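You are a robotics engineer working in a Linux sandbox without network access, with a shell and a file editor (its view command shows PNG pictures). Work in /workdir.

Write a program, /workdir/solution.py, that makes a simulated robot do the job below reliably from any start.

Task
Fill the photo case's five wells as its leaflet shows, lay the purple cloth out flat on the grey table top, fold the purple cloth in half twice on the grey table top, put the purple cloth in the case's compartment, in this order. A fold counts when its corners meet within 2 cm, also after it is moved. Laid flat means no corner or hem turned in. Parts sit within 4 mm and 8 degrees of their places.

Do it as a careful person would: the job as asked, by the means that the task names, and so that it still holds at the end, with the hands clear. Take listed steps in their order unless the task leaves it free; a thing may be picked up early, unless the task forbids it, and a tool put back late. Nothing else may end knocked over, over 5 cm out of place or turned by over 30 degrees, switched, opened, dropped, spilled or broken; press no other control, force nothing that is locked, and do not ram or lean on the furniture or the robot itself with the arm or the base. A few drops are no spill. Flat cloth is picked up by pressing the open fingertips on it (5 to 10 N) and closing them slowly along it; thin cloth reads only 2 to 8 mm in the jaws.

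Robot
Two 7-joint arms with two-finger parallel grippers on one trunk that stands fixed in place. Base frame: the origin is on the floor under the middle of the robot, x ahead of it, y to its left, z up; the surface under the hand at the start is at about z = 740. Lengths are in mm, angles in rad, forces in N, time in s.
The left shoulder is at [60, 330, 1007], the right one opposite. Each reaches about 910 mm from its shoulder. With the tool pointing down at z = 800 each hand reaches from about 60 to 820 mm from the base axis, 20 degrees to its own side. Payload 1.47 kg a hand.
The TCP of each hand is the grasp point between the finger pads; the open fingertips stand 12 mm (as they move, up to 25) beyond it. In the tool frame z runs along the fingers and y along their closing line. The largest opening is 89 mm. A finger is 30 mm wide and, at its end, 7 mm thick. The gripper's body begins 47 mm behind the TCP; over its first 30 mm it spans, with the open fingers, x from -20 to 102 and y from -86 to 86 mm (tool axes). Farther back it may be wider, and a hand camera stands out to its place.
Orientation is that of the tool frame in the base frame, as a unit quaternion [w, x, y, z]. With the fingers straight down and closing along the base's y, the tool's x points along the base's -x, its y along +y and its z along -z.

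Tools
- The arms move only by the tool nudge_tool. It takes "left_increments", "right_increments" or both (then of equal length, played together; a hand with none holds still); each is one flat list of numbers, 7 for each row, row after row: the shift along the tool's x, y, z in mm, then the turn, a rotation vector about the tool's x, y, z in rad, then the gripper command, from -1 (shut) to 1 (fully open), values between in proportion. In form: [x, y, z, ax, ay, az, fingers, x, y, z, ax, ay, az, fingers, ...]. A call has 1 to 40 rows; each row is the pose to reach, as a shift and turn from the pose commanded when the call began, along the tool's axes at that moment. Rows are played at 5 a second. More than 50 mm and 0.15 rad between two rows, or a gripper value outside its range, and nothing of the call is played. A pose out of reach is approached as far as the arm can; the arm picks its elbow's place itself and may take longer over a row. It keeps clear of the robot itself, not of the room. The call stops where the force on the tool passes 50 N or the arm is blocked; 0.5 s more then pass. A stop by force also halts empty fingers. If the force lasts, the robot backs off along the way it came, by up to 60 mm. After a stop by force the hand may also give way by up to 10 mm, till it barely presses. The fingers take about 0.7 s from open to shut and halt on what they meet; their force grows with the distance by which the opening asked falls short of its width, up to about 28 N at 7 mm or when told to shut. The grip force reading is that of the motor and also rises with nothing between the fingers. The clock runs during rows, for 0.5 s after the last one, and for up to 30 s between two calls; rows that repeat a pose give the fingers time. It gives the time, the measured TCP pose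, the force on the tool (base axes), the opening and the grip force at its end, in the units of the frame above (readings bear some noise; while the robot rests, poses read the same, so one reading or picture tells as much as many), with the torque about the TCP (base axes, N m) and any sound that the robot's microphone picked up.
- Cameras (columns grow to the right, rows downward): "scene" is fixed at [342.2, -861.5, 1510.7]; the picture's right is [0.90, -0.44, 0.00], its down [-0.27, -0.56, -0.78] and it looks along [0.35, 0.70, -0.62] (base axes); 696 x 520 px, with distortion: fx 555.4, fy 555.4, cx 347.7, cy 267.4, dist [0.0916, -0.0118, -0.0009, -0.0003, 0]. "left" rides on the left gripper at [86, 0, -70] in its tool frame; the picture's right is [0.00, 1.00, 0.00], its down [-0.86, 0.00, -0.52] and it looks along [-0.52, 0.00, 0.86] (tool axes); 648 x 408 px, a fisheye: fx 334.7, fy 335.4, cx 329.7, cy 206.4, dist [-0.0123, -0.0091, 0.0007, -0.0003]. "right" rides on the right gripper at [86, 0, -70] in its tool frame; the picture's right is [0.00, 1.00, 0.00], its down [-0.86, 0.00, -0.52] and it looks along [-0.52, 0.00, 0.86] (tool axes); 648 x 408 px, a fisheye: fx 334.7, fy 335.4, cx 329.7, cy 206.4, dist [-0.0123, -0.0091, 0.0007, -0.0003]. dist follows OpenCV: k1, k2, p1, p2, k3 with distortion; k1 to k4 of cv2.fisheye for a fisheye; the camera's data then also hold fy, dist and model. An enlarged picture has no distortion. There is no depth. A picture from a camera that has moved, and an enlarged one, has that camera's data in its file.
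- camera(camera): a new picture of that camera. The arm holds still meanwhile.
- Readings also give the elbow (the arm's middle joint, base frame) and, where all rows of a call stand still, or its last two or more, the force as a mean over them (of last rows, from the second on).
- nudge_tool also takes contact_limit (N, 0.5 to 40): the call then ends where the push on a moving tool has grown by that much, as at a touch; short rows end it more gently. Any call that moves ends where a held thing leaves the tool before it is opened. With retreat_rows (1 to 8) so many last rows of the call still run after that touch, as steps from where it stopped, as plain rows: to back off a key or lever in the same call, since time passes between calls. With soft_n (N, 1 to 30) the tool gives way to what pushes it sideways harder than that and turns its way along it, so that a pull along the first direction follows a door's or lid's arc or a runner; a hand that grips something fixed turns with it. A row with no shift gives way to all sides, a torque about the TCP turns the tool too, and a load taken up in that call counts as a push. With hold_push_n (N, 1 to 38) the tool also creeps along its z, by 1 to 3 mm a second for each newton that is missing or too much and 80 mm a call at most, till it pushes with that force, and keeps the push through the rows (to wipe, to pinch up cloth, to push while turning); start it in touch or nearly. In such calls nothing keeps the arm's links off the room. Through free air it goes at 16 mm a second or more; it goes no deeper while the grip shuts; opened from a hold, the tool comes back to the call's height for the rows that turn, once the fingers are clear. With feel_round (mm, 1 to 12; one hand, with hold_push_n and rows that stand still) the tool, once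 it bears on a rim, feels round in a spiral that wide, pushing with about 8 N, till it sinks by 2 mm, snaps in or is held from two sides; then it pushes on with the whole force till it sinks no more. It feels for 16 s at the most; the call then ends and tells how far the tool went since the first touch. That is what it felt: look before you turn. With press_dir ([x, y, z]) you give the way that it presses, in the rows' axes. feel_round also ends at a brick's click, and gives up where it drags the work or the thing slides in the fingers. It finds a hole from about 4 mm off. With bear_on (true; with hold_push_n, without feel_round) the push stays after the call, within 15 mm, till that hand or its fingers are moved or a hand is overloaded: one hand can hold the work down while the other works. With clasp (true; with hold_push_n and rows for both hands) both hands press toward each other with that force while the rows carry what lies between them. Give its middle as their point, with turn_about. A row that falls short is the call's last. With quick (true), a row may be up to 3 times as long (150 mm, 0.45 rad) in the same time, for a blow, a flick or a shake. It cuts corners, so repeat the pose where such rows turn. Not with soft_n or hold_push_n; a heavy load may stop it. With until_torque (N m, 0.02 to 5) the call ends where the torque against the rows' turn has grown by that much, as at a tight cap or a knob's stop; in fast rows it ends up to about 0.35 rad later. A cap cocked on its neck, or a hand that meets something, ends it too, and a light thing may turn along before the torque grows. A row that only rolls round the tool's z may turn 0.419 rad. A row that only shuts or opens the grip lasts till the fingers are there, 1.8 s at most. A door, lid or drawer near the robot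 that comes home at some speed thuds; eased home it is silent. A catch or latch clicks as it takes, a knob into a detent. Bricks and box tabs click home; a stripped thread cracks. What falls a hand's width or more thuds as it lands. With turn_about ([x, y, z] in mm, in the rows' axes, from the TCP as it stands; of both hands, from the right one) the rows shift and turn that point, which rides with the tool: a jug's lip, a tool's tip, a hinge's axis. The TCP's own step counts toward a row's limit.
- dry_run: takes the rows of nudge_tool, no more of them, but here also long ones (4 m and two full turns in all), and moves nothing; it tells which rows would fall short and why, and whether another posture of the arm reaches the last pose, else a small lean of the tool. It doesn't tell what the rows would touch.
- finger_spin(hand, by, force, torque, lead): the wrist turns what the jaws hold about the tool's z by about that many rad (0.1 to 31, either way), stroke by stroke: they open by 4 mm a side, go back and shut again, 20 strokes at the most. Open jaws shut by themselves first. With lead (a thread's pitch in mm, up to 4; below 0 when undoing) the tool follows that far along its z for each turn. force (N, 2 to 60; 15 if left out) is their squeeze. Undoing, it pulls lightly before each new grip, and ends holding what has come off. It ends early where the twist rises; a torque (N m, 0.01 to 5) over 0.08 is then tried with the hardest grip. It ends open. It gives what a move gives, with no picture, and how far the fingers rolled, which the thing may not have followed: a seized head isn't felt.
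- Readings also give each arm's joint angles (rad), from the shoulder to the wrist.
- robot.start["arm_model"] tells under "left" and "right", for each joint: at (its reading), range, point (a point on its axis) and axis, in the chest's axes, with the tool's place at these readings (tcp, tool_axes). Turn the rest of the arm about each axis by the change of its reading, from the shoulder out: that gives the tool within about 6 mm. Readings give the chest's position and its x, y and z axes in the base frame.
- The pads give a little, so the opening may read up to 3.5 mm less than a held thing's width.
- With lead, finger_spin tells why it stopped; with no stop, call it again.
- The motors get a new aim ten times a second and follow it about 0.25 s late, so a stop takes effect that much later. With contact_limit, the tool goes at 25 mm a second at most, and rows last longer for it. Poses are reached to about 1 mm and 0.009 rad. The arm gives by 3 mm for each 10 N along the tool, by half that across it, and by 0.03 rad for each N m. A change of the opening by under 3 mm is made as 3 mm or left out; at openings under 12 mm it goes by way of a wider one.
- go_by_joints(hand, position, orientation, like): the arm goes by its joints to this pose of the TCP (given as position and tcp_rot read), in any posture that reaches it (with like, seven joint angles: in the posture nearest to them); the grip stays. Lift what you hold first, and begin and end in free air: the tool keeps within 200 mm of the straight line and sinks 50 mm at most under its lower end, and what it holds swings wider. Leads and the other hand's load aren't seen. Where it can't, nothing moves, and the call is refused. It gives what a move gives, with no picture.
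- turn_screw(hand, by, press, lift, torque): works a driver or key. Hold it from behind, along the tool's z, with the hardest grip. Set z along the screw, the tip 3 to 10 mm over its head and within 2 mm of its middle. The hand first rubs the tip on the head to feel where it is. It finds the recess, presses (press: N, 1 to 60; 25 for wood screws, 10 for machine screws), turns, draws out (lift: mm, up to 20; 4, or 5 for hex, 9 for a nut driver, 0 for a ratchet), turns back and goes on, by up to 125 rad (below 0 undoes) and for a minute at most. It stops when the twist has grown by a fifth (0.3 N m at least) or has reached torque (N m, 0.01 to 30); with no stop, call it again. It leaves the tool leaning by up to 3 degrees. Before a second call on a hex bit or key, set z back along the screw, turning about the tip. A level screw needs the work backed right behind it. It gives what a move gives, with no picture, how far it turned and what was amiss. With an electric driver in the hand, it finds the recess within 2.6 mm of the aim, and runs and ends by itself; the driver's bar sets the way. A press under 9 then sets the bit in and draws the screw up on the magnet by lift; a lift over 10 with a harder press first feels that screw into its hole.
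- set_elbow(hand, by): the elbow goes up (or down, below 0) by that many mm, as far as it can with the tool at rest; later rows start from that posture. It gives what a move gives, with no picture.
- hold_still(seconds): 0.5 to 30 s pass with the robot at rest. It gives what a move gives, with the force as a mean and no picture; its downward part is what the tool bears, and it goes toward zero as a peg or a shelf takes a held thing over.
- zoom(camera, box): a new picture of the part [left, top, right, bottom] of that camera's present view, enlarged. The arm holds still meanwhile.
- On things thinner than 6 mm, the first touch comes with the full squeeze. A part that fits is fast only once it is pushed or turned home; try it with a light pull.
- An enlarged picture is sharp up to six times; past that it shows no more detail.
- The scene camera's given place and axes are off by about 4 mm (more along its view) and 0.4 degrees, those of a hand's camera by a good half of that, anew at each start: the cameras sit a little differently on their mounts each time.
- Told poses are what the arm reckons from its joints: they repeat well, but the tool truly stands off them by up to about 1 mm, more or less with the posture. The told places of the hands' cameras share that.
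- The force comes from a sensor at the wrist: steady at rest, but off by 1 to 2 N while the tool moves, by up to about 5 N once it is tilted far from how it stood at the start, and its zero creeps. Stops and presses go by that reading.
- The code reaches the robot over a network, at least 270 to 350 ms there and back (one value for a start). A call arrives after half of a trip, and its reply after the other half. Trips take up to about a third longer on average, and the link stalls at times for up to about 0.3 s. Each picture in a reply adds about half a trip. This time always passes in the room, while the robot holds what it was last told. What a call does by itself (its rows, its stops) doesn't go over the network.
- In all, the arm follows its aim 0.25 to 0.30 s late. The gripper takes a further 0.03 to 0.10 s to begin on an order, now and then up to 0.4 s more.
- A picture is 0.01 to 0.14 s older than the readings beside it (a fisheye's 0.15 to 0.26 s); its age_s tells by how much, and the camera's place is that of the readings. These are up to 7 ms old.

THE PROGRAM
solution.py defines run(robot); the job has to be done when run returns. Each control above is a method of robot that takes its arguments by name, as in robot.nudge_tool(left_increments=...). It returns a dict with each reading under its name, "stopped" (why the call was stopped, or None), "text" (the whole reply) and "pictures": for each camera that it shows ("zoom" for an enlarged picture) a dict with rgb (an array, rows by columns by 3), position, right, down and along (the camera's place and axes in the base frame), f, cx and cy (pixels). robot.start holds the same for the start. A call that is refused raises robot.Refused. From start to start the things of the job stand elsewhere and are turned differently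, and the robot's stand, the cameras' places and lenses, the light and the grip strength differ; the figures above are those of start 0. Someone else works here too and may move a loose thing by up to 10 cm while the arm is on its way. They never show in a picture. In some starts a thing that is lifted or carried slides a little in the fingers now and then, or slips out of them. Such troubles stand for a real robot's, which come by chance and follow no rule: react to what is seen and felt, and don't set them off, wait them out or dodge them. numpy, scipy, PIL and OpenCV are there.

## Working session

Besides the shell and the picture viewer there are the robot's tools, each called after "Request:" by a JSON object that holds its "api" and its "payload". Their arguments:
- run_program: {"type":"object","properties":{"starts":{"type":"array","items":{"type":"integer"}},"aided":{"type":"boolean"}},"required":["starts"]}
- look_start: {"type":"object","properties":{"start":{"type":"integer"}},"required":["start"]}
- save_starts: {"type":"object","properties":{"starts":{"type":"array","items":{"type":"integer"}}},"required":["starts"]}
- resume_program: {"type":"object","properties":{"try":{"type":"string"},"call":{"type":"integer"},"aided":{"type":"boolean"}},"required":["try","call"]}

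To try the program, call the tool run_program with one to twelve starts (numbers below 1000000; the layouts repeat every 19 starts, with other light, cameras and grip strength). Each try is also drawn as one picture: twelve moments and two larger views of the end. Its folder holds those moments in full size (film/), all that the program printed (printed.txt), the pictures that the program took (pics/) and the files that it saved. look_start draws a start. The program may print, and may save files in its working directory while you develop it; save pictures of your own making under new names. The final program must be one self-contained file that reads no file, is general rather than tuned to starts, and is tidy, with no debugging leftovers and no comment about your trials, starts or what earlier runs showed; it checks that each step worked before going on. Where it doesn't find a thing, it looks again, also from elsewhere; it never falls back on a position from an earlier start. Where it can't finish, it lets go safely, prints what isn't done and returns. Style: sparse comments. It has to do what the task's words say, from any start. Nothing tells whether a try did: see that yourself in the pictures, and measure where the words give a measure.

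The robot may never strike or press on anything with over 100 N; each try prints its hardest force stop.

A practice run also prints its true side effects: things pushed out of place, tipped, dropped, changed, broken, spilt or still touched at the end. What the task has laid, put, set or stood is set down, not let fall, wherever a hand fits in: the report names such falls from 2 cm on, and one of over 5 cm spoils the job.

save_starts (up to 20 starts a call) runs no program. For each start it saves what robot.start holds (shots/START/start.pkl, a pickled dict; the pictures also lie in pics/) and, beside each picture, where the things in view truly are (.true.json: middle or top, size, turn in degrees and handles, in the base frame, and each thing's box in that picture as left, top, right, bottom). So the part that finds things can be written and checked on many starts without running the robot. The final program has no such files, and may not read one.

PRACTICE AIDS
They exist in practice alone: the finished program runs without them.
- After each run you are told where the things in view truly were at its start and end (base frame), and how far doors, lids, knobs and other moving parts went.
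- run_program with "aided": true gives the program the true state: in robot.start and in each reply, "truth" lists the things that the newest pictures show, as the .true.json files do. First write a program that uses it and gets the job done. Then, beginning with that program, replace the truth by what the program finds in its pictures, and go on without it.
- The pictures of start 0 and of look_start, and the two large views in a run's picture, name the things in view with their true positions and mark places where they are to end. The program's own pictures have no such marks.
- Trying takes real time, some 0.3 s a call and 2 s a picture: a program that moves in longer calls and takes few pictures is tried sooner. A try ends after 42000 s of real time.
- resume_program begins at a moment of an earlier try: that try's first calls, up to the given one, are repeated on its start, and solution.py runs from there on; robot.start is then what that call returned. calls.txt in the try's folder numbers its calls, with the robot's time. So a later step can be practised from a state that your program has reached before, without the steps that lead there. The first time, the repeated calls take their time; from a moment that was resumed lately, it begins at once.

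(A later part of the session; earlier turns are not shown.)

```bash
cd /workdir && wc -l src/* && cat src/base.py src/motion.py
```

```text
     1 src/ORDER
   257 src/base.py
   451 src/cloth.py
   160 src/clothplan.py
   109 src/clothsee.py
   103 src/main.py
   243 src/motion.py
   263 src/parts.py
   165 src/partsee.py
   144 src/room.py
   214 src/roomsee.py
  2110 total
from contextlib import suppress
from functools import cache, cached_property
from itertools import islice, permutations, product

import cv2
import numpy as np
from scipy import ndimage
from scipy.interpolate import BPoly
from scipy.spatial import ConvexHull
from scipy.spatial.transform import Rotation

TABLE_Z = 740.0
UP = np.array([0.0, 0.0, 1.0])
MAX_OPENING = 89.0
CAMERA_IN_TOOL = np.array([86.0, 0.0, -70.0])
CAMERA_PITCH = 31.1
GRIPPER_BODY = np.array([[[-24, -52, -90], [24, 52, -47]], [[-58, -20, -123], [-24, 20, -85]],
                         [[-37, -52, -160], [37, 52, -90]], [[-45, -55, -270], [45, 55, -160]],
                         [[74, -14, -101], [110, 14, -68]]], float)


class GiveUp(Exception):
    """A step cannot be finished."""


# ---------------------------------------------------------------- geometry

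def norm(v):
    return float(np.linalg.norm(v))


def unit(v):
    v = np.asarray(v, float)
    return v / np.maximum(np.linalg.norm(v, axis=-1, keepdims=True), 1e-9)


def dot(a, b):
    return (a * b).sum(-1)


def ramp(value, zero, one):
    return np.clip((value - zero) / (one - zero), 0, 1)


def at(xy, z):
    xy = np.asarray(xy, float)[..., :2]
    return np.concatenate([xy, np.broadcast_to(z, xy.shape[:-1])[..., None]], -1)


def heading(degrees):
    a = np.radians(degrees)
    return np.stack([np.cos(a), np.sin(a)], -1)


def bearing(v):
    return float(np.degrees(np.arctan2(v[1], v[0])))


def wrap(degrees):
    return (degrees + 180.0) % 360.0 - 180.0


def left_of(v):
    return np.array([-v[1], v[0]])


def turn(axis, degrees):
    return Rotation.from_rotvec(unit(axis) * np.radians(degrees)).as_matrix()


def angle_between(a, b):
    return float(np.degrees(np.arccos(np.clip(unit(a) @ unit(b), -1, 1))))


def lattice(low, high, step):
    """Points of a grid, x along its columns."""
    return np.dstack(np.meshgrid(np.arange(low[0], high[0], step), np.arange(low[1], high[1], step))).astype(float)


def tool_axes(yaw, pitch=0.0, roll=0.0):
    """Fingers down, the camera facing `yaw`; pitch swings the fingertips toward that heading."""
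    return turn(UP, yaw) @ np.diag([-1.0, 1.0, -1.0]) @ turn([0, 1, 0], -pitch) @ turn([0, 0, 1], roll)


def tip_length(opening):
    """How far the fingertips stand beyond the TCP; the linkage pushes them out as it shuts."""
    return np.sqrt(55.0 ** 2 - (opening / 2 - 8) ** 2) - 29.5


def upper_side(rot):
    """The way from the lower finger to the upper one; nil if they stand about level."""
    return np.sign(rot[2, 1]) * (abs(rot[2, 1]) > 0.25) * rot[:, 1]


def finger_blocks(opening):
    """Pads and links as (low corner, high corner) in the tool's axes."""
    blocks = np.array([[[-15.5, 0, -41], [15.5, 7, 0]], [[-8, 7, -41], [8, 14, -12]],
                       [[-15, 0, -65], [15, 21, -41]], [[-8, 15, -100], [8, 50, -60]]]) + [0, opening / 2, tip_length(opening)]
    return [*blocks, *np.sort(blocks * [1, -1, 1], axis=1)]


def skin(blocks, step):
    """Points over the faces of blocks."""
    points = []
    for low, high in blocks:
        grid = np.stack(np.meshgrid(*[np.linspace(a, b, int(np.ceil((b - a) / step)) + 1) for a, b in zip(low, high)]), -1)
        points.append(grid[((grid == low) | (grid == high)).any(-1)])
    return np.vstack(points)


@cache
def gripper_points(opening):
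    return np.vstack([skin(finger_blocks(opening), 11), skin(GRIPPER_BODY, 24)])


class Prism:
    """The convex hull of some points on the table, up to a height."""

    def __init__(self, points, top):
        self.sides, self.top = ConvexHull(points).equations, top

    def gap(self, points):
        return (np.asarray(points, float)[..., :2] @ self.sides[:, :2].T + self.sides[:, 2]).max(-1)

    def distance(self, points):
        side, above = self.gap(points), points[..., 2] - self.top
        return np.hypot(np.maximum(side, 0), np.maximum(above, 0)) + np.minimum(np.maximum(side, above), 0)


class Box(Prism):
    """An upright box standing on the table; `yaw` is the heading of its length."""

    def __init__(self, centre, yaw, length, width, top=TABLE_Z):
        self.centre, self.yaw, self.top = np.array(centre[:2], float), yaw, top
        self.half = np.array([length, width]) / 2
        self.axes = np.array([heading(yaw), heading(yaw + 90)])

    def point(self, local):
        return self.centre + np.asarray(local, float) @ self.axes

    def local(self, points):
        return (np.asarray(points, float)[..., :2] - self.centre) @ self.axes.T

    def corners(self):
        return self.point(self.half * [[1, 1], [-1, 1], [-1, -1], [1, -1]])

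    def outline(self, per_side=16):
        corners, steps = self.corners(), np.arange(per_side)[:, None, None] / per_side
        return (corners + steps * (np.roll(corners, -1, 0) - corners)).reshape(-1, 2)

    def gap(self, points):
        """Distance from the footprint, negative inside it."""
        over = np.abs(self.local(points)) - self.half
        return np.linalg.norm(np.maximum(over, 0), axis=-1) + np.minimum(over.max(-1), 0)


# ---------------------------------------------------------------- cameras

class View:
    """A picture with its camera model."""

    def __init__(self, picture, tool=None, mount=None, cast=(0, 0, 0)):
        self.rgb = np.ascontiguousarray(picture["rgb"], np.uint8)
        self.size = np.array(self.rgb.shape[1::-1])
        self.cast = cast
        self.told_origin = np.array(picture["position"], float)
        axes = np.array([picture["right"], picture["down"], picture["along"]], float).T
        u, _, vt = np.linalg.svd(axes)
        self.told_axes = u @ vt
        self.focal = np.array([picture["f"], picture.get("fy", picture["f"])], float)
        self.centre = np.array([picture["cx"], picture["cy"]], float)
        self.model = picture.get("model")
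        self.dist = np.array(picture.get("dist", np.zeros(5)), float)
        self.tool = tool
        self.remount(mount)

    def remount(self, mount):
        self.origin, self.axes = self.told_origin, self.told_axes
        if mount is not None and self.tool is not None:
            tool_rot = self.tool[1]
            self.origin = self.told_origin + tool_rot @ mount[:3]
            self.axes = Rotation.from_rotvec(tool_rot @ mount[3:] / 1000).as_matrix() @ self.told_axes

    @cached_property
    def raw_tone(self):
        red, green, blue = cv2.split(np.log((cv2.GaussianBlur(self.rgb.astype(np.float32), (0, 0), 0.8) + 8) / 160))
        tone = cv2.merge([red - green, green - blue, (red + green + blue) / 3])
        for block in [*finger_blocks(self.tool[2]), GRIPPER_BODY[0]] if self.tool else []:
            points = self.tool[0] + skin([block + [[-1], [1]]], 15) @ self.tool[1].T
            hull = cv2.convexHull(np.int32(np.clip(self.project(points), -9999, 9999)))
            cv2.fillConvexPoly(tone, hull, (np.nan,) * 3)
        return tone

    def tone_at(self, pixels):
        """Logs of red over green, green over blue and brightness; NaN outside the picture and on the gripper."""
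        flat = np.asarray(pixels, np.float32).reshape(-1, 2)
        rows = np.zeros((len(flat) // 1024 + 1, 1024, 2), np.float32)
        rows.reshape(-1, 2)[:len(flat)] = np.clip(flat, -9, 9999)
        tone = cv2.remap(self.raw_tone, rows, None, cv2.INTER_LINEAR, borderValue=(np.nan,) * 3)
        return tone.reshape(-1, 3)[:len(flat)].reshape(np.shape(pixels)[:-1] + (3,)) - np.float32(self.cast)

    def tone(self, points):
        return self.tone_at(self.project(points))

    def _spread(self, theta):
        k, t2 = self.dist, theta * theta
        return 1 + t2 * (k[0] + t2 * (k[1] + t2 * (k[2] + t2 * k[3])))

    def _distort(self, xy):
        k1, k2, p1, p2, k3 = self.dist
        x, y = xy[..., 0], xy[..., 1]
        r2 = np.minimum(x * x + y * y, 1.5)
        gain = 1 + r2 * (k1 + r2 * (k2 + r2 * k3))
        return np.stack([x * gain + 2 * p1 * x * y + p2 * (r2 + 2 * x * x),
                         y * gain + p1 * (r2 + 2 * y * y) + 2 * p2 * x * y], -1)

    def project(self, points):
        local = (np.asarray(points, float) - self.origin) @ self.axes
        if self.model == "fisheye":
            radius = np.maximum(np.hypot(local[..., 0], local[..., 1]), 1e-9)
            theta = np.minimum(np.arctan2(radius, local[..., 2]), 1.6)
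            xy = local[..., :2] * (theta * self._spread(theta) / radius)[..., None]
        else:
            xy = local[..., :2] / np.maximum(local[..., 2:], 1e-3)
            if self.model is not None:
                xy = self._distort(xy)
        return xy * self.focal + self.centre

    def rays(self, pixels):
        seen = (np.asarray(pixels, float) - self.centre) / self.focal
        if self.model == "fisheye":
            radius = np.maximum(np.linalg.norm(seen, axis=-1, keepdims=True), 1e-9)
            theta = radius
            for _ in range(8):
                theta = radius / self._spread(theta)
            local = np.concatenate([seen / radius * np.sin(theta), np.cos(theta)], -1)
        else:
            xy = seen
            if self.model is not None:
                for _ in range(8):
                    xy = xy + seen - self._distort(xy)
            local = np.concatenate([xy, np.ones_like(xy[..., :1])], -1)
        world = local @ self.axes.T
        return world / np.linalg.norm(world, axis=-1, keepdims=True)

    def on_plane(self, pixels, z):
        ray = self.rays(pixels)
        return self.origin + ray * (z - self.origin[2]) / np.minimum(ray[..., 2:], -1e-3)


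def largest_blob(mask):
    labels, count = ndimage.label(mask)
    return labels == 1 + np.argmax(np.bincount(labels.ravel())[1:]) if count else mask > 0


def disc(radius):
    return cv2.getStructuringElement(cv2.MORPH_ELLIPSE, (2 * radius + 1, 2 * radius + 1))


# ---------------------------------------------------------------- motion

UPPER_ARM, FOREARM, WRIST = (52.5, 293.0), (77.5, 342.5), (76.0, 246.0)
TOOL_BALLS = np.array([[0, 0, 5, 18], [0, 35, -55, 30], [0, -35, -55, 30], [0, 25, -120, 42], [0, -25, -120, 42], [-35, 0, -104, 22],
                       [92, 0, -85, 24], [55, 0, -95, 22], [0, 0, -180, 55], [0, 0, -240, 55]], float)


class Posture:
    """An arm with its elbow straight up, for one pose of the tool or a stack of them."""

    def __init__(self, hand, position, rot):
        self.shoulder, self.position, self.rot = hand.shoulder, np.asarray(position, float), rot
        upper, fore, along = np.hypot(*UPPER_ARM), np.hypot(*FOREARM), rot[..., 2]
        back = self.position - WRIST[1] * along - hand.shoulder
        hinge = unit(np.cross(UP, back))
        for _ in range(6):
            self.wrist = back + WRIST[0] * unit(np.cross(hinge, along))
            out, length = unit(at(self.wrist, 0)), np.linalg.norm(self.wrist, axis=-1)
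            slope = np.arccos(self.wrist[..., 2] / length)
            lift, drop = (np.arccos(np.clip((a * a + length ** 2 - b * b) / (2 * a * length), -1, 1))
                          for a, b in ((upper, fore), (fore, upper)))
            tilt = slope + drop + np.arctan2(*FOREARM)
            self.forearm = at(out * np.sin(tilt)[..., None], np.cos(tilt))
            before, hinge = hinge, unit(np.cross(self.forearm, along))
        self.elbow = upper * at(out * np.sin(slope - lift)[..., None], np.cos(slope - lift))
        level, lean = np.cross(UP, out), slope - lift - np.arctan2(*UPPER_ARM)
        twist = np.arctan2(dot(np.cross(level, hinge), self.forearm), dot(level, hinge))
        bend = np.arccos(np.clip(dot(self.forearm, along), -1, 1))
        self.roll = np.arctan2(-dot(hinge, rot[..., 0]), -dot(hinge, rot[..., 1]))
        self.joints = np.stack([hand.sense * np.arctan2(out[..., 1], out[..., 0]), lean, 0 * lean, tilt - lean,
                                hand.sense * twist, bend, hand.sense * self.roll], -1)
        # Radians to spare before a joint's end or a singularity.
        self.ease = np.min([2.9 - np.abs(self.roll), bend - 0.2, 2.45 - bend, 1.9 - np.abs(twist),
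                            tilt - lean - 0.75, 3.12 - tilt + lean, 100 * dot(before, hinge) - 99], axis=0)

    @cached_property
    def balls(self):
        """Rows of centre and radius that cover the arm: the gripper first, the upper arm last."""
        arm = [(self.wrist - reach * self.forearm, 60) for reach in range(0, 301, 60)]
        arm += [(self.elbow * share, 75) for share in (1, 0.66, 0.33, 0)]
        return np.vstack([np.c_[self.position + TOOL_BALLS[:, :3] @ self.rot.T, TOOL_BALLS[:, 3]],
                          [np.r_[self.shoulder + centre, radius] for centre, radius in arm]])


def ball_gap(first, second):
    return float((np.linalg.norm(first[:, None, :3] - second[:, :3], axis=2) - first[:, 3:] - second[:, 3]).min())


class Hand:
    def __init__(self, side, start):
        self.side = side
        model = start["arm_model"][side]
        self.shoulder, self.sense = np.add(model["point"][0], start["chest position"]), np.sign(model["axis"][0][2])
        self.mount, self.cast = np.zeros(6), np.zeros(3)
        self.lens = start["pictures"][side]
        self.read(start)
        self.opening = self.width

    def read(self, reply):
        w, x, y, z = reply[self.side + "_tcp_rot"]
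        self.rot = Rotation.from_quat([x, y, z, w]).as_matrix()
        self.pos = np.array(reply[self.side + "_position"], float)
        self.force = np.array(reply[self.side + "_ft_force"], float)
        self.width = float(reply[self.side + "_width"])
        self.elbow = np.array(reply[self.side + "_elbow"], float) - self.shoulder
        self.joints = np.array(reply[self.side + "_joint angles"], float)
        self.roll = self.sense * self.joints[6]

    def reaches(self, position, rot, spare=0.0):
        return Posture(self, position, rot).ease > spare

    def viewpoint(self):
        """The camera as it stands now, for aiming; it holds no present picture."""
        axes = self.rot @ turn([0, 1, 0], -CAMERA_PITCH)
        return View(dict(self.lens, position=self.pos + self.rot @ CAMERA_IN_TOOL,
                         right=axes[:, 1], down=-axes[:, 0], along=axes[:, 2]))

    def view(self, picture):
        return View(picture, (self.pos, self.rot, self.width), self.mount, self.cast)

    def yaw(self):
        return bearing(self.rot[:, 1]) - 90

    def twist(self, pose=None):
        """The yaw of a pose or of the present one, counted from the arm's own bearing and kept off the wrist's stop."""
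        position, rot, *_ = pose or (self.pos, self.rot)
        return np.clip((bearing(rot[:, 1]) - 90 - bearing(position - self.shoulder)) % 360, 60, 300)

    def fingertips(self):
        return self.pos + tip_length(20) * self.rot[:, 2]

    def rest(self, pose=None):
        return self.shoulder + [330, 40, 20], tool_axes(self.twist(pose)), None

    def vantage(self, target, distance, yaw, pitch=0, off=22):
        """A pose near that yaw in which the camera sees the target, `off` degrees from the fingers' line."""
        axis = at(left_of(self.shoulder - target), 0)
        ways = product((0, 15, -15, 30, -30, 45), range(-180, 180, 20))
        for lean, swerve in sorted(ways, key=lambda way: 3 * abs(way[0]) + abs(way[1])):
            rot = turn(axis, lean) @ tool_axes(yaw + swerve, pitch)
            posture = Posture(self, target - rot @ (CAMERA_IN_TOOL + distance * turn([0, 1, 0], -off)[:, 2]), rot)
            if posture.ease > 0 and norm(posture.wrist[:2]) > 190:
                return posture.position, rot
        raise GiveUp(f"the {self.side} hand cannot get a view of {np.round(target)}")

    def turn_between(self, roll_now, rot_from, position, rot_to):
        """Split a turn into a swing of the tool's z and the roll that stays off the wrist's stop."""
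        axis = np.cross(rot_from[:, 2], rot_to[:, 2])
        swing = unit(axis) * np.arctan2(norm(axis), rot_from[:, 2] @ rot_to[:, 2])
        swung = Rotation.from_rotvec(swing).as_matrix() @ rot_from
        roll = np.arctan2(rot_to[:, 0] @ swung[:, 1], rot_to[:, 0] @ swung[:, 0])
        if abs(roll) > 0.15:
            roll += 2 * np.pi * np.round((Posture(self, position, rot_to).roll - roll_now - roll) / (2 * np.pi))
        return swing, roll, roll_now + roll


class Robot:
    """Moves and pictures in the base frame."""

    def __init__(self, api):
        self.api = api
        self.left, self.right = self.hands = Hand("left", api.start), Hand("right", api.start)

    def note(self, reply):
        self.left.read(reply)
        self.right.read(reply)
        return reply

    def play(self, tracks, **options):
        """Play rows of (position, axes, opening) per hand; False if a call was cut short."""
        count = len(next(iter(tracks.values())))
        first = 0
        while first < count:
            rows, last = {hand: [] for hand in tracks}, first
            while last < min(count, first + 40):
                steps = {hand: np.r_[hand.rot.T @ (track[last][0] - hand.pos),
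                                     Rotation.from_matrix(hand.rot.T @ track[last][1]).as_rotvec(),
                                     np.clip(2 * track[last][2] / MAX_OPENING - 1, -1, 1)]
                         for hand, track in tracks.items()}
                if max(norm(step[3:6]) for step in steps.values()) > 2.9:
                    break
                for hand, step in steps.items():
                    rows[hand] += np.round(step, 5).tolist()
                    hand.opening = tracks[hand][last][2]
                last += 1
            reply = self.note(self.api.nudge_tool(**{hand.side + "_increments": rows[hand] for hand in rows}, **options))
            if reply["stopped"] or any(norm(hand.pos - track[last - 1][0]) > 16 for hand, track in tracks.items()):
                return False
            first = last
        return True

    def rows(self, paths, speed=240.0, spin=0.72):
        """Rows that take hands together through waypoints (position, axes, opening); None keeps a value."""
        tracks = {hand: [] for hand in paths}
        state = {hand: (hand.pos, hand.rot, hand.opening, hand.roll) for hand in paths}
        for index in range(len(next(iter(paths.values())))):
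            legs, count = {}, 1
            for hand, path in paths.items():
                pos, rot, opening, wrist = state[hand]
                goal = [old if new is None else new for old, new in zip(state[hand], path[index])]
                shift = np.asarray(goal[0], float) - pos
                swing, roll, wrist = hand.turn_between(wrist, rot, pos + shift, goal[1])
                legs[hand] = (pos, shift, rot, swing, roll, opening, goal[2] - opening)
                state[hand] = (pos + shift, goal[1], goal[2], wrist)
                count = max(count, int(np.ceil(5 * max(norm(shift) / speed, np.hypot(norm(swing), roll) / spin))))
            for hand, (pos, shift, rot, swing, roll, opening, spread) in legs.items():
                for s in np.arange(1, count + 1) / count:
                    axes = Rotation.from_rotvec(swing * s).as_matrix() @ rot @ turn(UP, np.degrees(roll * s))
                    tracks[hand].append((pos + shift * s, axes, opening + spread * s))
        return tracks

    def follow(self, paths, speed=240.0, settle=1, **options):
        return self.play({hand: track + track[-1:] * settle for hand, track in self.rows(paths, speed).items()}, **options)

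    def rearrange(self, goals, again=True):
        """Take hands to their goals and an idle one to rest, in the order that keeps the arms apart."""
        def nearest(paths):
            balls = [[Posture(hand, *row[:2]).balls for row in track] for hand, track in self.rows(paths).items()]
            return round(min(30, *map(ball_gap, *balls)) / 3)

        stay, goals = (None, None, None), {hand: goals.get(hand) or hand.rest() for hand in self.hands}
        orders = [{hand: [goals[hand]] for hand in self.hands}]
        orders += [{first: [goals[first], stay], second: [stay, goals[second]]} for first, second in (self.hands, self.hands[::-1])]
        orders += [{hand: [hand.rest(), hand.rest(goals[hand]), *path] for hand, path in order.items()} for order in orders]
        if self.follow(max(orders, key=nearest)):
            return True
        say("  REARRANGE FAILED")
        for hand in 2 * self.hands:
            if again and norm(hand.pos - hand.rest()[0]) > 20:
                self.move(hand, at(hand.pos, max(hand.pos[2], TABLE_Z + 180)))
                self.swing_to(hand, *hand.rest()[:2])
        return again and self.rearrange(goals, False)

    def move(self, hand, position=None, rot=None, opening=None, **options):
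        return self.follow({hand: [(position, rot, opening)]}, **options)

    def travel(self, hand, position, rot, opening=None, floor=TABLE_Z + 130):
        """Go there by way of a height at which the hand clears what is on the table."""
        path = [(at(hand.pos, floor), None, None)] if hand.pos[2] < floor - 1 else []
        if position[2] < floor:
            path.append((at(position, floor), rot, opening))
        return self.follow({hand: path + [(position, rot, opening)]})

    def swing_to(self, hand, position, rot):
        """Go by the joints to that pose with the elbow up, if there is a way."""
        x, y, z, w = Rotation.from_matrix(rot).as_quat()
        with suppress(self.api.Refused):
            self.note(self.api.go_by_joints(hand=hand.side, position=position.tolist(), orientation=[w, x, y, z],
                                            like=Posture(hand, position, rot).joints.tolist()))

    def untangle(self, hand):
        """In free air, bring an elbow that has drifted round back to the top."""
        upright = Posture(hand, hand.pos, hand.rot)
        with suppress(self.api.Refused):
            if norm(hand.elbow - upright.elbow) > 80:
                self.note(self.api.set_elbow(hand=hand.side, by=float(max(upright.elbow[2] - hand.elbow[2], 10))))
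        if norm(hand.elbow - upright.elbow) > 110 or abs(hand.joints[2]) > 1.0:
            self.swing_to(hand, upright.position, upright.rot)

    def grip(self, hands, opening, rows=1, settle=1, **options):
        """Open or shut; of jaws held aslant the lower finger stays in its place."""
        tracks = {}
        for hand in hands:
            widths = np.interp(range(1, rows + settle + 1), (0, rows), (hand.opening, opening))
            tracks[hand] = [(hand.pos + upper_side(hand.rot) * (max(width, 4) - max(hand.opening, 4)) / 2, hand.rot, width)
                            for width in widths]
        return self.play(tracks, **options)

    def look(self, hand, bare=False):
        """A wide picture; unless bare, the gripper is masked in it."""
        picture = self.api.camera(camera=hand.side)["pictures"][hand.side]
        return View(picture, cast=hand.cast) if bare else hand.view(picture)

    def zoom(self, hand, centre, radius):
        """An enlarged picture of the ball of that radius round `centre`."""
        aim = hand.viewpoint()
        pixels, size = aim.project(centre + radius * heading(np.arange(0, 360, 45)) @ aim.axes[:, :2].T), aim.size
        low = np.clip(pixels.min(0), 0, size - 40)
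        box = np.r_[low, np.clip(pixels.max(0), low + 39, size - 1)]
        picture = self.api.zoom(camera=hand.side, box=np.round(box).tolist())["pictures"]["zoom"]
        return hand.view(picture)
```

```bash
cd /workdir && cat src/cloth.py
```

```text
# ---------------------------------------------------------------- handling the cloth

PINCH_FORCE = 8.0
THIN_RIDGE, THICK_RIDGE = 2.45, 3.0
SLANT = 40
SURVEY_PITCH = 26
STROKED_DIAGONAL = 498.0


def holds_cloth(hand):
    return 0.6 < hand.width < 22


def above(route, height, opening=None):
    return {hand: [(poses[0][0] + height * UP, poses[0][1], opening)] for hand, poses in route.items()}


def anywhere(centres, _):
    return excess(np.linalg.norm(centres - [480, 150], axis=-1), 150)


class Folder:
    def __init__(self, robot, room):
        self.robot, self.room, self.planner = robot, room, Planner(robot, room)
        self.chance = np.random.default_rng(0)
        self.ahead = 0.0
        self.last_held = []

    # ---- looking

    def survey(self, z=TABLE_Z + 2, yaw=180):
        robot, room = self.robot, self.room
        for _ in range(5):
            hand, aim = robot.left if room.cloth[1] > 0 else robot.right, at(room.cloth, TABLE_Z)
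            robot.rearrange({hand: (*hand.vantage(aim, 500, yaw, -SURVEY_PITCH, SURVEY_PITCH), MAX_OPENING)})
            wide = robot.look(hand)
            heap = find_heap([wide], room.table)
            if heap is None:
                room.survey()
                continue
            room.cloth = (heap.min(0) + heap.max(0)) / 2
            if norm(room.cloth - aim[:2]) < 80:
                radius = np.abs(at(heap - room.cloth, 0) @ wide.axes[:, :2]).max() + 35
                shape = Silhouette(robot.zoom(hand, at(room.cloth, TABLE_Z), radius), room.cloth, z)
                if shape.share < 0.03:
                    continue
                say("survey", shape.centre, shape.share * 100, [(t.corner.round().tolist(), round(t.flaw, 1)) for t in shape.tips], [round(length_of(e)) for e in shape.edges])
                Spy.me.cloth()
                room.check_case(wide)
                return shape
        raise GiveUp("the cloth was not found")

    def calibrate(self, shape):
        """Learn how the left camera sits, from a second picture of the flat cloth with the hand turned round."""
        hand, first = self.robot.left, shape.view
        other = self.survey(yaw=20)
        slides = turn([0, 1, 0], -SURVEY_PITCH)[:, :2]
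        shift = slides @ np.linalg.lstsq(((first.tool[1] - other.view.tool[1]) @ slides)[:2], other.centre - shape.centre, rcond=None)[0]
        say("  left mount", shift)
        if norm(shift) < 9:
            hand.mount[:3] += shift
            other.view.remount(hand.mount)
        return Silhouette(other.view, other.centre, other.z)

    # ---- moving

    def approach(self, goals, shape):
        """Bring the hands over the cloth; with a shape, True only if it still lies so."""
        robot, first = self.robot, next(iter(goals))
        for hand in goals:
            robot.untangle(hand)
        return robot.rearrange(goals) and (shape is None or shape.matches(robot.look(first), first.pos))

    def touch(self, grasp, route, shape):
        """Set the fingertips on the cloth at the route's start."""
        if self.approach({hand: path[0] for hand, path in above(route, HOVER, grasp.opening).items()}, shape):
            self.robot.follow(above(route, -2), speed=25, settle=0, contact_limit=5)
            if all(hand.pos[2] < route[hand][0][0][2] + 18 for hand in route):
                return True
            self.release(grasp.hands, grasp.opening)
        return False

    def gather(self, hands, opening, pinning=()):
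        """Press the open fingertips on the cloth and close them along it, but for those that only pin it."""
        openings = [opening] * 3 + [*np.arange(opening - 8, 14, -8), 0, 0]
        self.robot.play({hand: [(hand.pos, hand.rot, opening if hand in pinning else width) for width in openings] for hand in hands},
                        hold_push_n=PINCH_FORCE)

    def pinch(self, grasp, route, shape=None, double=False):
        """Pinch the cloth up and try the hold. Raising the crease first makes both layers arch at the open edge."""
        robot, opening = self.robot, grasp.opening
        if self.touch(grasp, route, shape):
            self.gather(route, opening, grasp.hands[:double])
            if double:
                edge, crease = grasp.hands
                robot.move(crease, crease.pos + 35 * UP + 4 * unit(edge.pos - crease.pos), speed=60)
                self.gather([edge], opening)
            say("  pinched", [hand.width for hand in route])
            Spy.me.cloth()
            if all(map(holds_cloth, route)) and robot.follow(above(route, 35 if double else 18), speed=90) and all(map(holds_cloth, route)):
                say("  lifted", [hand.width for hand in route])
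                if not double or grasp.hands[0].width > THIN_RIDGE:
                    return True
            self.unpinch(grasp, route, double)
        return False

    def unpinch(self, grasp, route, smooth):
        self.robot.follow(above(route, 3), speed=25, settle=0, contact_limit=5)
        if smooth:
            self.robot.play({hand: [(hand.pos, hand.rot, width) for width in grasp.opening * ramp(np.arange(10), 3, 8)] for hand in route},
                            hold_push_n=PINCH_FORCE)
        self.release(grasp.hands, grasp.opening)

    def scoop(self, grasp, route, shape):
        """Slip the lower of the slanted fingers under the raised crease and shut the upper one on it."""
        robot, hand = self.robot, grasp.hands[0]
        position, rot, _ = route[hand][0]
        position, lead = position + (grasp.opening - 4) / 2 * upper_side(rot), at(6 * heading(grasp.ahead), 0)
        if self.approach({hand: (position + lead - HOVER * rot[:, 2], rot, grasp.opening)}, shape):
            robot.move(hand, position + lead, speed=25, settle=0, contact_limit=5)
            if hand.pos[2] < position[2] + 8:
                robot.move(hand, position, speed=25, settle=0)
                robot.grip([hand], 16, rows=4, settle=0)
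                robot.grip([hand], 0, settle=2)
                say("  scooped", hand.width)
                if holds_cloth(hand):
                    return True
            self.release([hand], grasp.opening)
        return False

    def release(self, hands, opening):
        robot = self.robot
        robot.grip(hands, opening, rows=2, settle=0)
        robot.follow({hand: [(hand.pos - 25 * hand.rot[:, 2] + height * UP, None, None) for height in (0, HOVER - 25)]
                      for hand in hands}, speed=120, settle=0)
        for hand in hands:
            self.shed(hand)

    def shed(self, hand):
        """If the cloth clings to an open finger, rub it off on the table."""
        robot = self.robot
        for force in (6, 9, 12):
            if not clings(robot.look(hand, bare=True), hand):
                return
            say("  snag", hand.side)
            robot.move(hand, rot=tool_axes(hand.yaw()), opening=14)
            robot.move(hand, at(hand.pos, TABLE_Z + 20), speed=25, contact_limit=4)
            robot.grip([hand], 75, rows=6, hold_push_n=force)
            robot.move(hand, hand.pos + 90 * UP, speed=120)

    def carry(self, route, first, last):
        arrived = self.robot.follow({hand: poses[first:last] for hand, poses in route.items()}, speed=150)
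        say("  w", [hand.width for hand in route])
        Spy.me.cloth()
        return all(holds_cloth(hand) and (arrived or norm(hand.pos - poses[last - 1][0]) < 25) for hand, poses in route.items())

    def lay(self, route, first, opening):
        """Follow the route to its end on the table and let go."""
        if all(map(holds_cloth, route)) and self.carry(route, first, -1):
            self.robot.follow({hand: poses[-1:] for hand, poses in route.items()}, speed=25, contact_limit=6)
            self.last_held = [(hand.fingertips()[:2], hand.width > THICK_RIDGE) for hand in route]
            self.release(list(route), opening)
        else:
            self.put_down()

    def way_down(self, hands, sheet):
        """A route that lays the cloth which those hands hold now, or None."""
        tips = [hand.fingertips() for hand in hands]
        line = bearing(tips[0] - tips[1]) if len(hands) == 2 else hands[0].yaw()
        grasps = []
        for ahead in [self.ahead] if len(hands) == 2 else line + np.arange(0, 360, 90):
            flips = [90 * round(wrap(hand.yaw() - ahead) / 90) for hand in hands]
            grasps.append((0, Grasp(ahead, 30, hands, [(tip, ahead) for tip in tips], flips)))

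        def frames(grasp, end, goal):
            return sheet.carry(grasp, grasp.middle, grasp.ahead, end, goal, sheet.span - 8) + sheet.lay(grasp, end, goal)

        way = self.planner.best_way(grasps, sheet, anywhere, frames, holding=True)
        if way:
            self.room.cloth = way[1] - sheet.hang / 2 * heading(way[2])
        return way and way[3]

    def put_down(self):
        """Lay the cloth on the table with one hand, if any still holds it."""
        robot = self.robot
        hand, idle = sorted(robot.hands, key=holds_cloth, reverse=True)
        robot.grip([idle] if holds_cloth(hand) else robot.hands, 50)
        lift = [(at(hand.pos, max(hand.pos[2], TABLE_Z + 200)), None, None)]
        robot.follow({hand: 2 * lift, idle: [(at(idle.pos, max(idle.pos[2], TABLE_Z + 200)), None, None), idle.rest()]})
        if holds_cloth(hand):
            route = self.way_down([hand], Sheet(0, 380, 0, 12))
            if route and self.carry(route, 0, -1):
                robot.follow({hand: route[hand][-1:]}, speed=25, contact_limit=6)
            elif holds_cloth(hand):
                robot.move(hand, at(hand.pos, TABLE_Z + 45), speed=25, contact_limit=4)
            self.last_held = []
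            self.release([hand], 44)

    # ---- laying it flat

    def corner_spot(self, tip, side, inset=18, reach=20):
        """Where to pinch a tip across the edge before it (0) or after it (1), and the direction to close in."""
        along = tip.sides[side]
        inward = left_of(along) * (1 if side else -1)
        reach = np.clip(8 + (inset + 25) / np.tan(np.radians(tip.angle + 0.1)), reach, reach + 40)
        return tip.corner + reach * along + inset * inward, bearing(-inward)

    def hem_doubt(self, shape, first, second):
        """Near 0 if the outline from one tip to the other looks like a whole hem."""
        length = norm(first.corner - second.corner)
        miss = max((length - CLOTH_SIDE - 8) / 10, (CLOTH_SIDE - 10 - length) / 30, 0)
        doubt = min(miss, 6) + 0.6 * (first.flaw + second.flaw) + min(shape.bulge(first, second) / 15, 4)
        again = [thick for tip in (first, second) for xy, thick in self.last_held if norm(tip.xy - xy) < 60]
        return doubt + (shape.share < 0.8) * (0.35 * len(again) + sum(again) + 1.7 * (len(again) > 1))

    def spread(self, shape, whim, over):
        """Take the two tips likeliest to be the ends of a hem, pull them taut and draw the cloth over the table, if `over` on its other face."""
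        robot, grasps, sure = self.robot, [], set()
        for first, second in permutations(shape.tips, 2):
            spots, doubt = [self.corner_spot(first, 1), self.corner_spot(second, 0)], self.hem_doubt(shape, first, second)
            if norm(spots[0][0] - spots[1][0]) > 115 and min(shape.depth(xy) for xy, _ in spots) > 6:
                ways = self.planner.grasps(bearing(spots[1][0] - spots[0][0]) - 90 + 180 * over, 50,
                                           [(xy, closing + 180 * over) for xy, closing in spots])
                sure.update(ways if doubt < 0.8 and shape.share > 0.75 else [])
                cost = 2 * doubt + whim * self.chance.random()
                grasps += [(cost, grasp) for grasp in ways]
        sheet = Sheet(CLOTH_SIDE - 42, 300, 100, 18, SLANT if over else -SLANT)

        def frames(grasp, end, goal):
            middle, span = grasp.middle + (60 if over else -60) * heading(grasp.ahead), grasp.span - 6
            return [grasp.start, grasp.frame(middle, grasp.ahead, 140, span),
                    *sheet.carry(grasp, middle, grasp.ahead, end, goal, span), *sheet.lay(grasp, end, goal)]

        way = self.planner.best_way(sorted(grasps, key=lambda item: item[0])[:120], sheet, anywhere, frames)
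        if way is None:
            return False
        say("  neat", "OVER" if over else "same")
        grasp, end, self.ahead, route = way
        if not self.pinch(grasp, route):
            return True
        self.room.cloth = end - sheet.hang / 2 * heading(self.ahead)
        if self.carry(route, 1, -4) and grasp not in sure:
            apart = at(heading(self.ahead + 90), 0) * (470 - grasp.span) / 2
            robot.follow({hand: [(hand.pos + side * apart, None, None)] for hand, side in zip(grasp.hands, grasp.sides)},
                         speed=20, settle=0, contact_limit=3)
            span = norm(robot.left.fingertips() - robot.right.fingertips()) - 4
            say("  span", span, [hand.width for hand in route])
            Spy.me.cloth()
            if all(map(holds_cloth, route)):
                better = self.way_down(grasp.hands, Sheet(span, sheet.hang - 65 * ramp(span - sheet.span, 40, 130), 100, 18, sheet.slant))
                if better or span < sheet.span:
                    self.lay(better, 0, 50) if better else self.put_down()
                    return True
        self.lay(route, -4, 50)
        return True

    def draw_out(self, shape):
        """Take the cloth anywhere with one hand and lay it where there is room."""
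        spots = lattice(shape.centre - 200, shape.centre + 200, 20).reshape(-1, 2)
        for xy in self.chance.permutation(spots[shape.depth(spots) > 25]):
            ahead = self.chance.uniform(0, 360)
            for grasp in self.planner.grasps(ahead, 44, [(xy, ahead)]):
                steered = self.planner.steer(grasp, [grasp.start, grasp.frame(xy, ahead, 300)])
                if steered:
                    if self.pinch(grasp, steered[1]):
                        self.carry(steered[1], 1, 2)
                        self.put_down()
                    return
        raise GiveUp("the cloth cannot be reached")

    def is_flat(self, shape):
        return shape.share > 0.965 and shape.is_oblong((326, 350), (326, 350), 7, 11) and self.room.case.gap(shape.outline).min() > -3

    def flatten(self, shape, rounds=24):
        """Lay the cloth anew until it is flat. A corner that stroking does not open is tucked under, so the cloth is turned over."""
        best, stale, over = 0.0, 0, False
        for _ in range(rounds):
            best, stale = (shape.share, 0) if shape.share > best + 0.04 else (best, stale + 1)
            if stale >= 4 and shape.share < 0.7 or not (self.spread(shape, stale, over) or self.spread(shape, stale, not over)):
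                self.draw_out(shape)
                best = 0.0
            shape, reached = self.survey(), True
            if shape.share > 0.9 and (over or not self.is_flat(shape)):
                corners = [corner for corner in shape.edges[:, 0] if over or shape.depth(corner) < -8]
                say("IRON", [corner.round().tolist() for corner in corners], shape.depth(shape.edges[:, 0]))
                reached = all([self.iron(shape, corner) for corner in corners])
                shape = self.survey() if corners else shape
            if self.is_flat(shape):
                return shape
            tucked = reached and shape.depth(shape.edges[:, 0]).min() < -10
            over = shape.share > 0.85 and self.chance.random() < (0.8 if tucked else 0.15)
        raise GiveUp("the cloth would not lie flat")

    def stroke(self, first, last, closings, opening, swing=0):
        """The easiest grasp and route by which one hand goes from one point on the cloth to another, or None."""
        ways = [(*steered, grasp) for closing in closings for grasp in self.planner.grasps(closing, opening, [(first, closing)])
                if (steered := self.planner.steer(grasp, [grasp.start, grasp.frame(last, closing + swing, self.room.ground(last) - TABLE_Z)]))]
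        return min(ways, key=lambda way: way[0])[:0:-1] if ways else None

    def iron(self, shape, corner):
        """Sweep a raised corner outward, then press on both sides of its bend; False if it is out of reach."""
        robot, outward = self.robot, unit(corner - shape.centre)
        way = self.stroke(corner - 85 * outward, corner - 30 * outward, [bearing(outward)], 36)
        say("  iron", bool(way))
        if way:
            (hand, (first, last)), = way[1].items()
            if self.approach({hand: (first[0] + HOVER * UP, first[1], 36)}, None):
                robot.move(hand, first[0] + 3.5 * UP, speed=25, settle=0, contact_limit=4)
                robot.move(hand, last[0] + 3.5 * UP, last[1], speed=60, settle=0)
                robot.grip([hand], 36, rows=5, hold_push_n=6)
                robot.move(hand, hand.pos + HOVER * UP, speed=120, settle=0)
                Spy.me.cloth()
        return bool(way)

    def square_up(self, shape):
        """Where the weave is askew, stroke the cloth outward along its shorter diagonal; True if that was tried."""
        short, long = sorted((shape.edges[::2, 0], shape.edges[1::2, 0]), key=length_of)
        along = unit(short[1] - short[0])
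        say("  diagonals", length_of(short), length_of(long))
        ways = [(*steered, grasp) for closing in (bearing(along), bearing(along) + 90)
                for grasp in self.planner.grasps(bearing(along) - 90, 20, [(short[0] + 45 * along, closing), (short[1] - 45 * along, closing)])
                if (steered := self.planner.steer(grasp, [grasp.start]))]
        if length_of(long) - length_of(short) < 7 or not ways:
            return False
        _, route, grasp = min(ways, key=lambda way: way[0])
        if self.touch(grasp, route, shape):
            stroke = at(along, 0) * (STROKED_DIAGONAL - length_of(short)) / 2
            self.robot.play({hand: [(hand.pos + side * share * stroke, hand.rot, 20) for share in ramp(np.arange(10), 1, 8)]
                             for hand, side in zip(grasp.hands, grasp.sides)}, hold_push_n=PINCH_FORCE)
            Spy.me.cloth()
            self.release(grasp.hands, 20)
        return True

    # ---- folding

    def turning(self, centres, ahead):
        """For each free wall's inward heading: the degrees that cloth at those places must turn on its way in."""
        way = self.room.compartment().centre - centres
        course = np.degrees(np.arctan2(way[..., 1], way[..., 0]))
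        return {entry: np.abs(wrap(course - ahead)) + np.abs(wrap(entry - course))
                for entry in self.room.case.yaw + np.array([90, 180, 270])}

    def lure_strip(self, centres, goal):
        left, right = (np.linalg.norm(centres - hand.shoulder[:2], axis=-1) for hand in self.robot.hands)
        turning = np.min([list(self.turning(centres, goal + side).values()) for side in (90, -90)], axis=(0, 1))
        in_line = ramp(abs(wrap(2 * goal + 56)), 90, 50)
        return excess(right - 630 + 50 * in_line, 70) + excess(340 - left, 40) + excess(turning, 120)

    def lure_packet(self, centres, goal):
        right = np.linalg.norm(centres - self.robot.right.shoulder[:2], axis=-1)
        turning = np.min(list(self.turning(centres, goal).values()), axis=0)
        nose = self.room.case.gap(centres + 88 * heading(goal))
        return excess(turning, 30) + excess(right - 600, 200) + excess(62 - nose, 8) + excess(100 - nose, 50)

    def fold(self, shape, first):
        """Lift the cloth by the middles of two opposite edges, so that its halves hang together, and lay it down."""
        edges, grasps = shape.edges, []
        for pair in zip(edges[:2], edges[2:]):
            if length_of(pair[0]) > 250:
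                pair = sorted(pair, key=lambda edge: edge.mean(0) @ heading(self.ahead))
                spots = [shape.inside_middle(edge, inset) for edge, inset in zip(pair, (22, 22) if first else (24, 20))]
                for ahead in bearing(spots[0] - spots[1]) + np.array([90, -90]):
                    grasps += self.planner.grasps(ahead, 46 if first else 48, [(xy, ahead) for xy in spots])
                sheet = Sheet(CLOTH_SIDE - 46 if first else norm(spots[0] - spots[1]), 150, 95, 12, SLANT)

        def frames(grasp, end, goal):
            span = min(grasp.span, sheet.span - 2)
            return [grasp.start, grasp.frame(grasp.middle, grasp.ahead, sheet.top, span),
                    *sheet.carry(grasp, grasp.middle, grasp.ahead, end, goal, span), *sheet.lay(grasp, end, goal)]

        way = grasps and self.planner.best_way([(0, grasp) for grasp in grasps], sheet, self.lure_strip if first else self.lure_packet, frames)
        if not way:
            return False
        grasp, end, goal, route = way
        if self.pinch(grasp, route, shape, not first):
            self.ahead, self.room.cloth = goal, end - sheet.hang / 2 * heading(goal)
            self.lay(route, 1, 32)
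        return True

    def is_strip(self, shape):
        return shape.is_oblong((150, 180), (320, 358), 10, 22)

    def is_packet(self, shape):
        return shape.is_oblong((145, 184), (145, 184), 10, 22)

    # ---- putting it in the case

    def ways_in(self, grasp, centre):
        """Frames that draw the folded cloth low over a wall of the compartment, or else lift it in, with their costs."""
        room = self.room
        goal, hanging = room.compartment().centre, Sheet(0, 150, 30, 22, SLANT)
        s = np.linspace(0.1, 1, 10)
        for entry, turning in self.turning(centre, grasp.ahead).items():
            # Dragged cloth follows like a trailer with its axle behind the middle.
            first, last = centre - 45 * heading(grasp.ahead), goal - 45 * heading(entry)
            pull = norm(last - first) / 3
            curve = BPoly(np.array([first, first + pull * heading(grasp.ahead), last - pull * heading(entry), last])[:, None], [0, 1])
            course = unit(curve(s, 1))
            track, tips = curve(s) + 45 * course, curve(s) + 116 * course
            heights = np.minimum(np.interp(np.linalg.norm(tips - tips[-1], axis=1), (0, 60, 170), (22, 58, 70)), 15 + 220 * s)
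            yield (excess(turning, 45) + excess(80 - room.foam().gap(track).min(), 10),
                   [grasp.frame(xy, bearing(way), height, 0, SLANT) for xy, way, height in zip(tips, course, heights)])
            yield (5 + turning / 200, [grasp.frame(centre, grasp.ahead, 200),
                                       *hanging.carry(grasp, centre, grasp.ahead, tips[-1], entry, 0), *hanging.lay(grasp, tips[-1], entry)])

    def settle_in(self, shape):
        """Press on the folded cloth in the compartment and slide it square into the middle."""
        goal = self.room.compartment()
        swing = np.mean([wrap(4 * (goal.yaw - facing(edge))) / 4 for edge in shape.edges])
        spot = shape.centre + 25 * unit(goal.centre - shape.centre)
        end = goal.centre + (turn(UP, swing) @ at(spot - shape.centre, 0))[:2]
        way = self.stroke(spot, end, goal.yaw + np.array([0, 45, 90, 135]), 60, swing)
        say("  settle", end - spot, swing, bool(way))
        if way and self.touch(*way, None):
            hand = way[0].hands[0]
            self.robot.play({hand: [(hand.pos + share * at(end - spot, 0), turn(UP, share * swing) @ hand.rot, 60)
                                    for share in ramp(np.arange(14), 3, 12)]}, hold_push_n=6)
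            self.release([hand], 60)
        return bool(way)

    def stow(self, shape):
        room = self.room
        self.robot.rearrange({})
        room.look_for_case()
        if room.compartment().gap(shape.centre) < 0:
            return self.settle_in(shape)
        crease = min(shape.edges, key=lambda edge: abs(wrap(facing(edge) - self.ahead)))
        ways = []
        for grasp in self.planner.grasps(facing(crease), 40, [(shape.inside_middle(crease, 10), facing(crease))]):
            slant = SLANT if room.case.gap(grasp.middle + 10 * heading(grasp.ahead)) > 90 else 32
            start = grasp.frame(grasp.middle, grasp.ahead, room.ground(grasp.middle) - TABLE_Z + 7.5, 0, slant)
            for cost, frames in self.ways_in(grasp, shape.centre):
                steered = self.planner.steer(grasp, [start] + frames)
                if steered:
                    ways.append((cost + steered[0] + 0.5 * (grasp.hands[0] is self.robot.left), grasp, steered[1]))
        if not ways:
            return False
        cost, grasp, route = min(ways, key=lambda way: way[0])
        say("  stow", cost, grasp.hands[0].side, round(grasp.ahead), [p[0].round().tolist() for p in route[grasp.hands[0]][::5]], [round(angle_between(p[1][:, 2], -UP)) for p in route[grasp.hands[0]]])
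        if self.scoop(grasp, route, shape):
            room.cloth = room.compartment().centre
            self.lay(route, 1, 32)
        return True

    def is_stowed(self, shape):
        self.robot.rearrange({})
        self.room.look_for_case()
        say("  inside", self.room.compartment().gap(shape.outline).max())
        return self.room.compartment().gap(shape.outline).max() < 3 and self.is_packet(shape)
```

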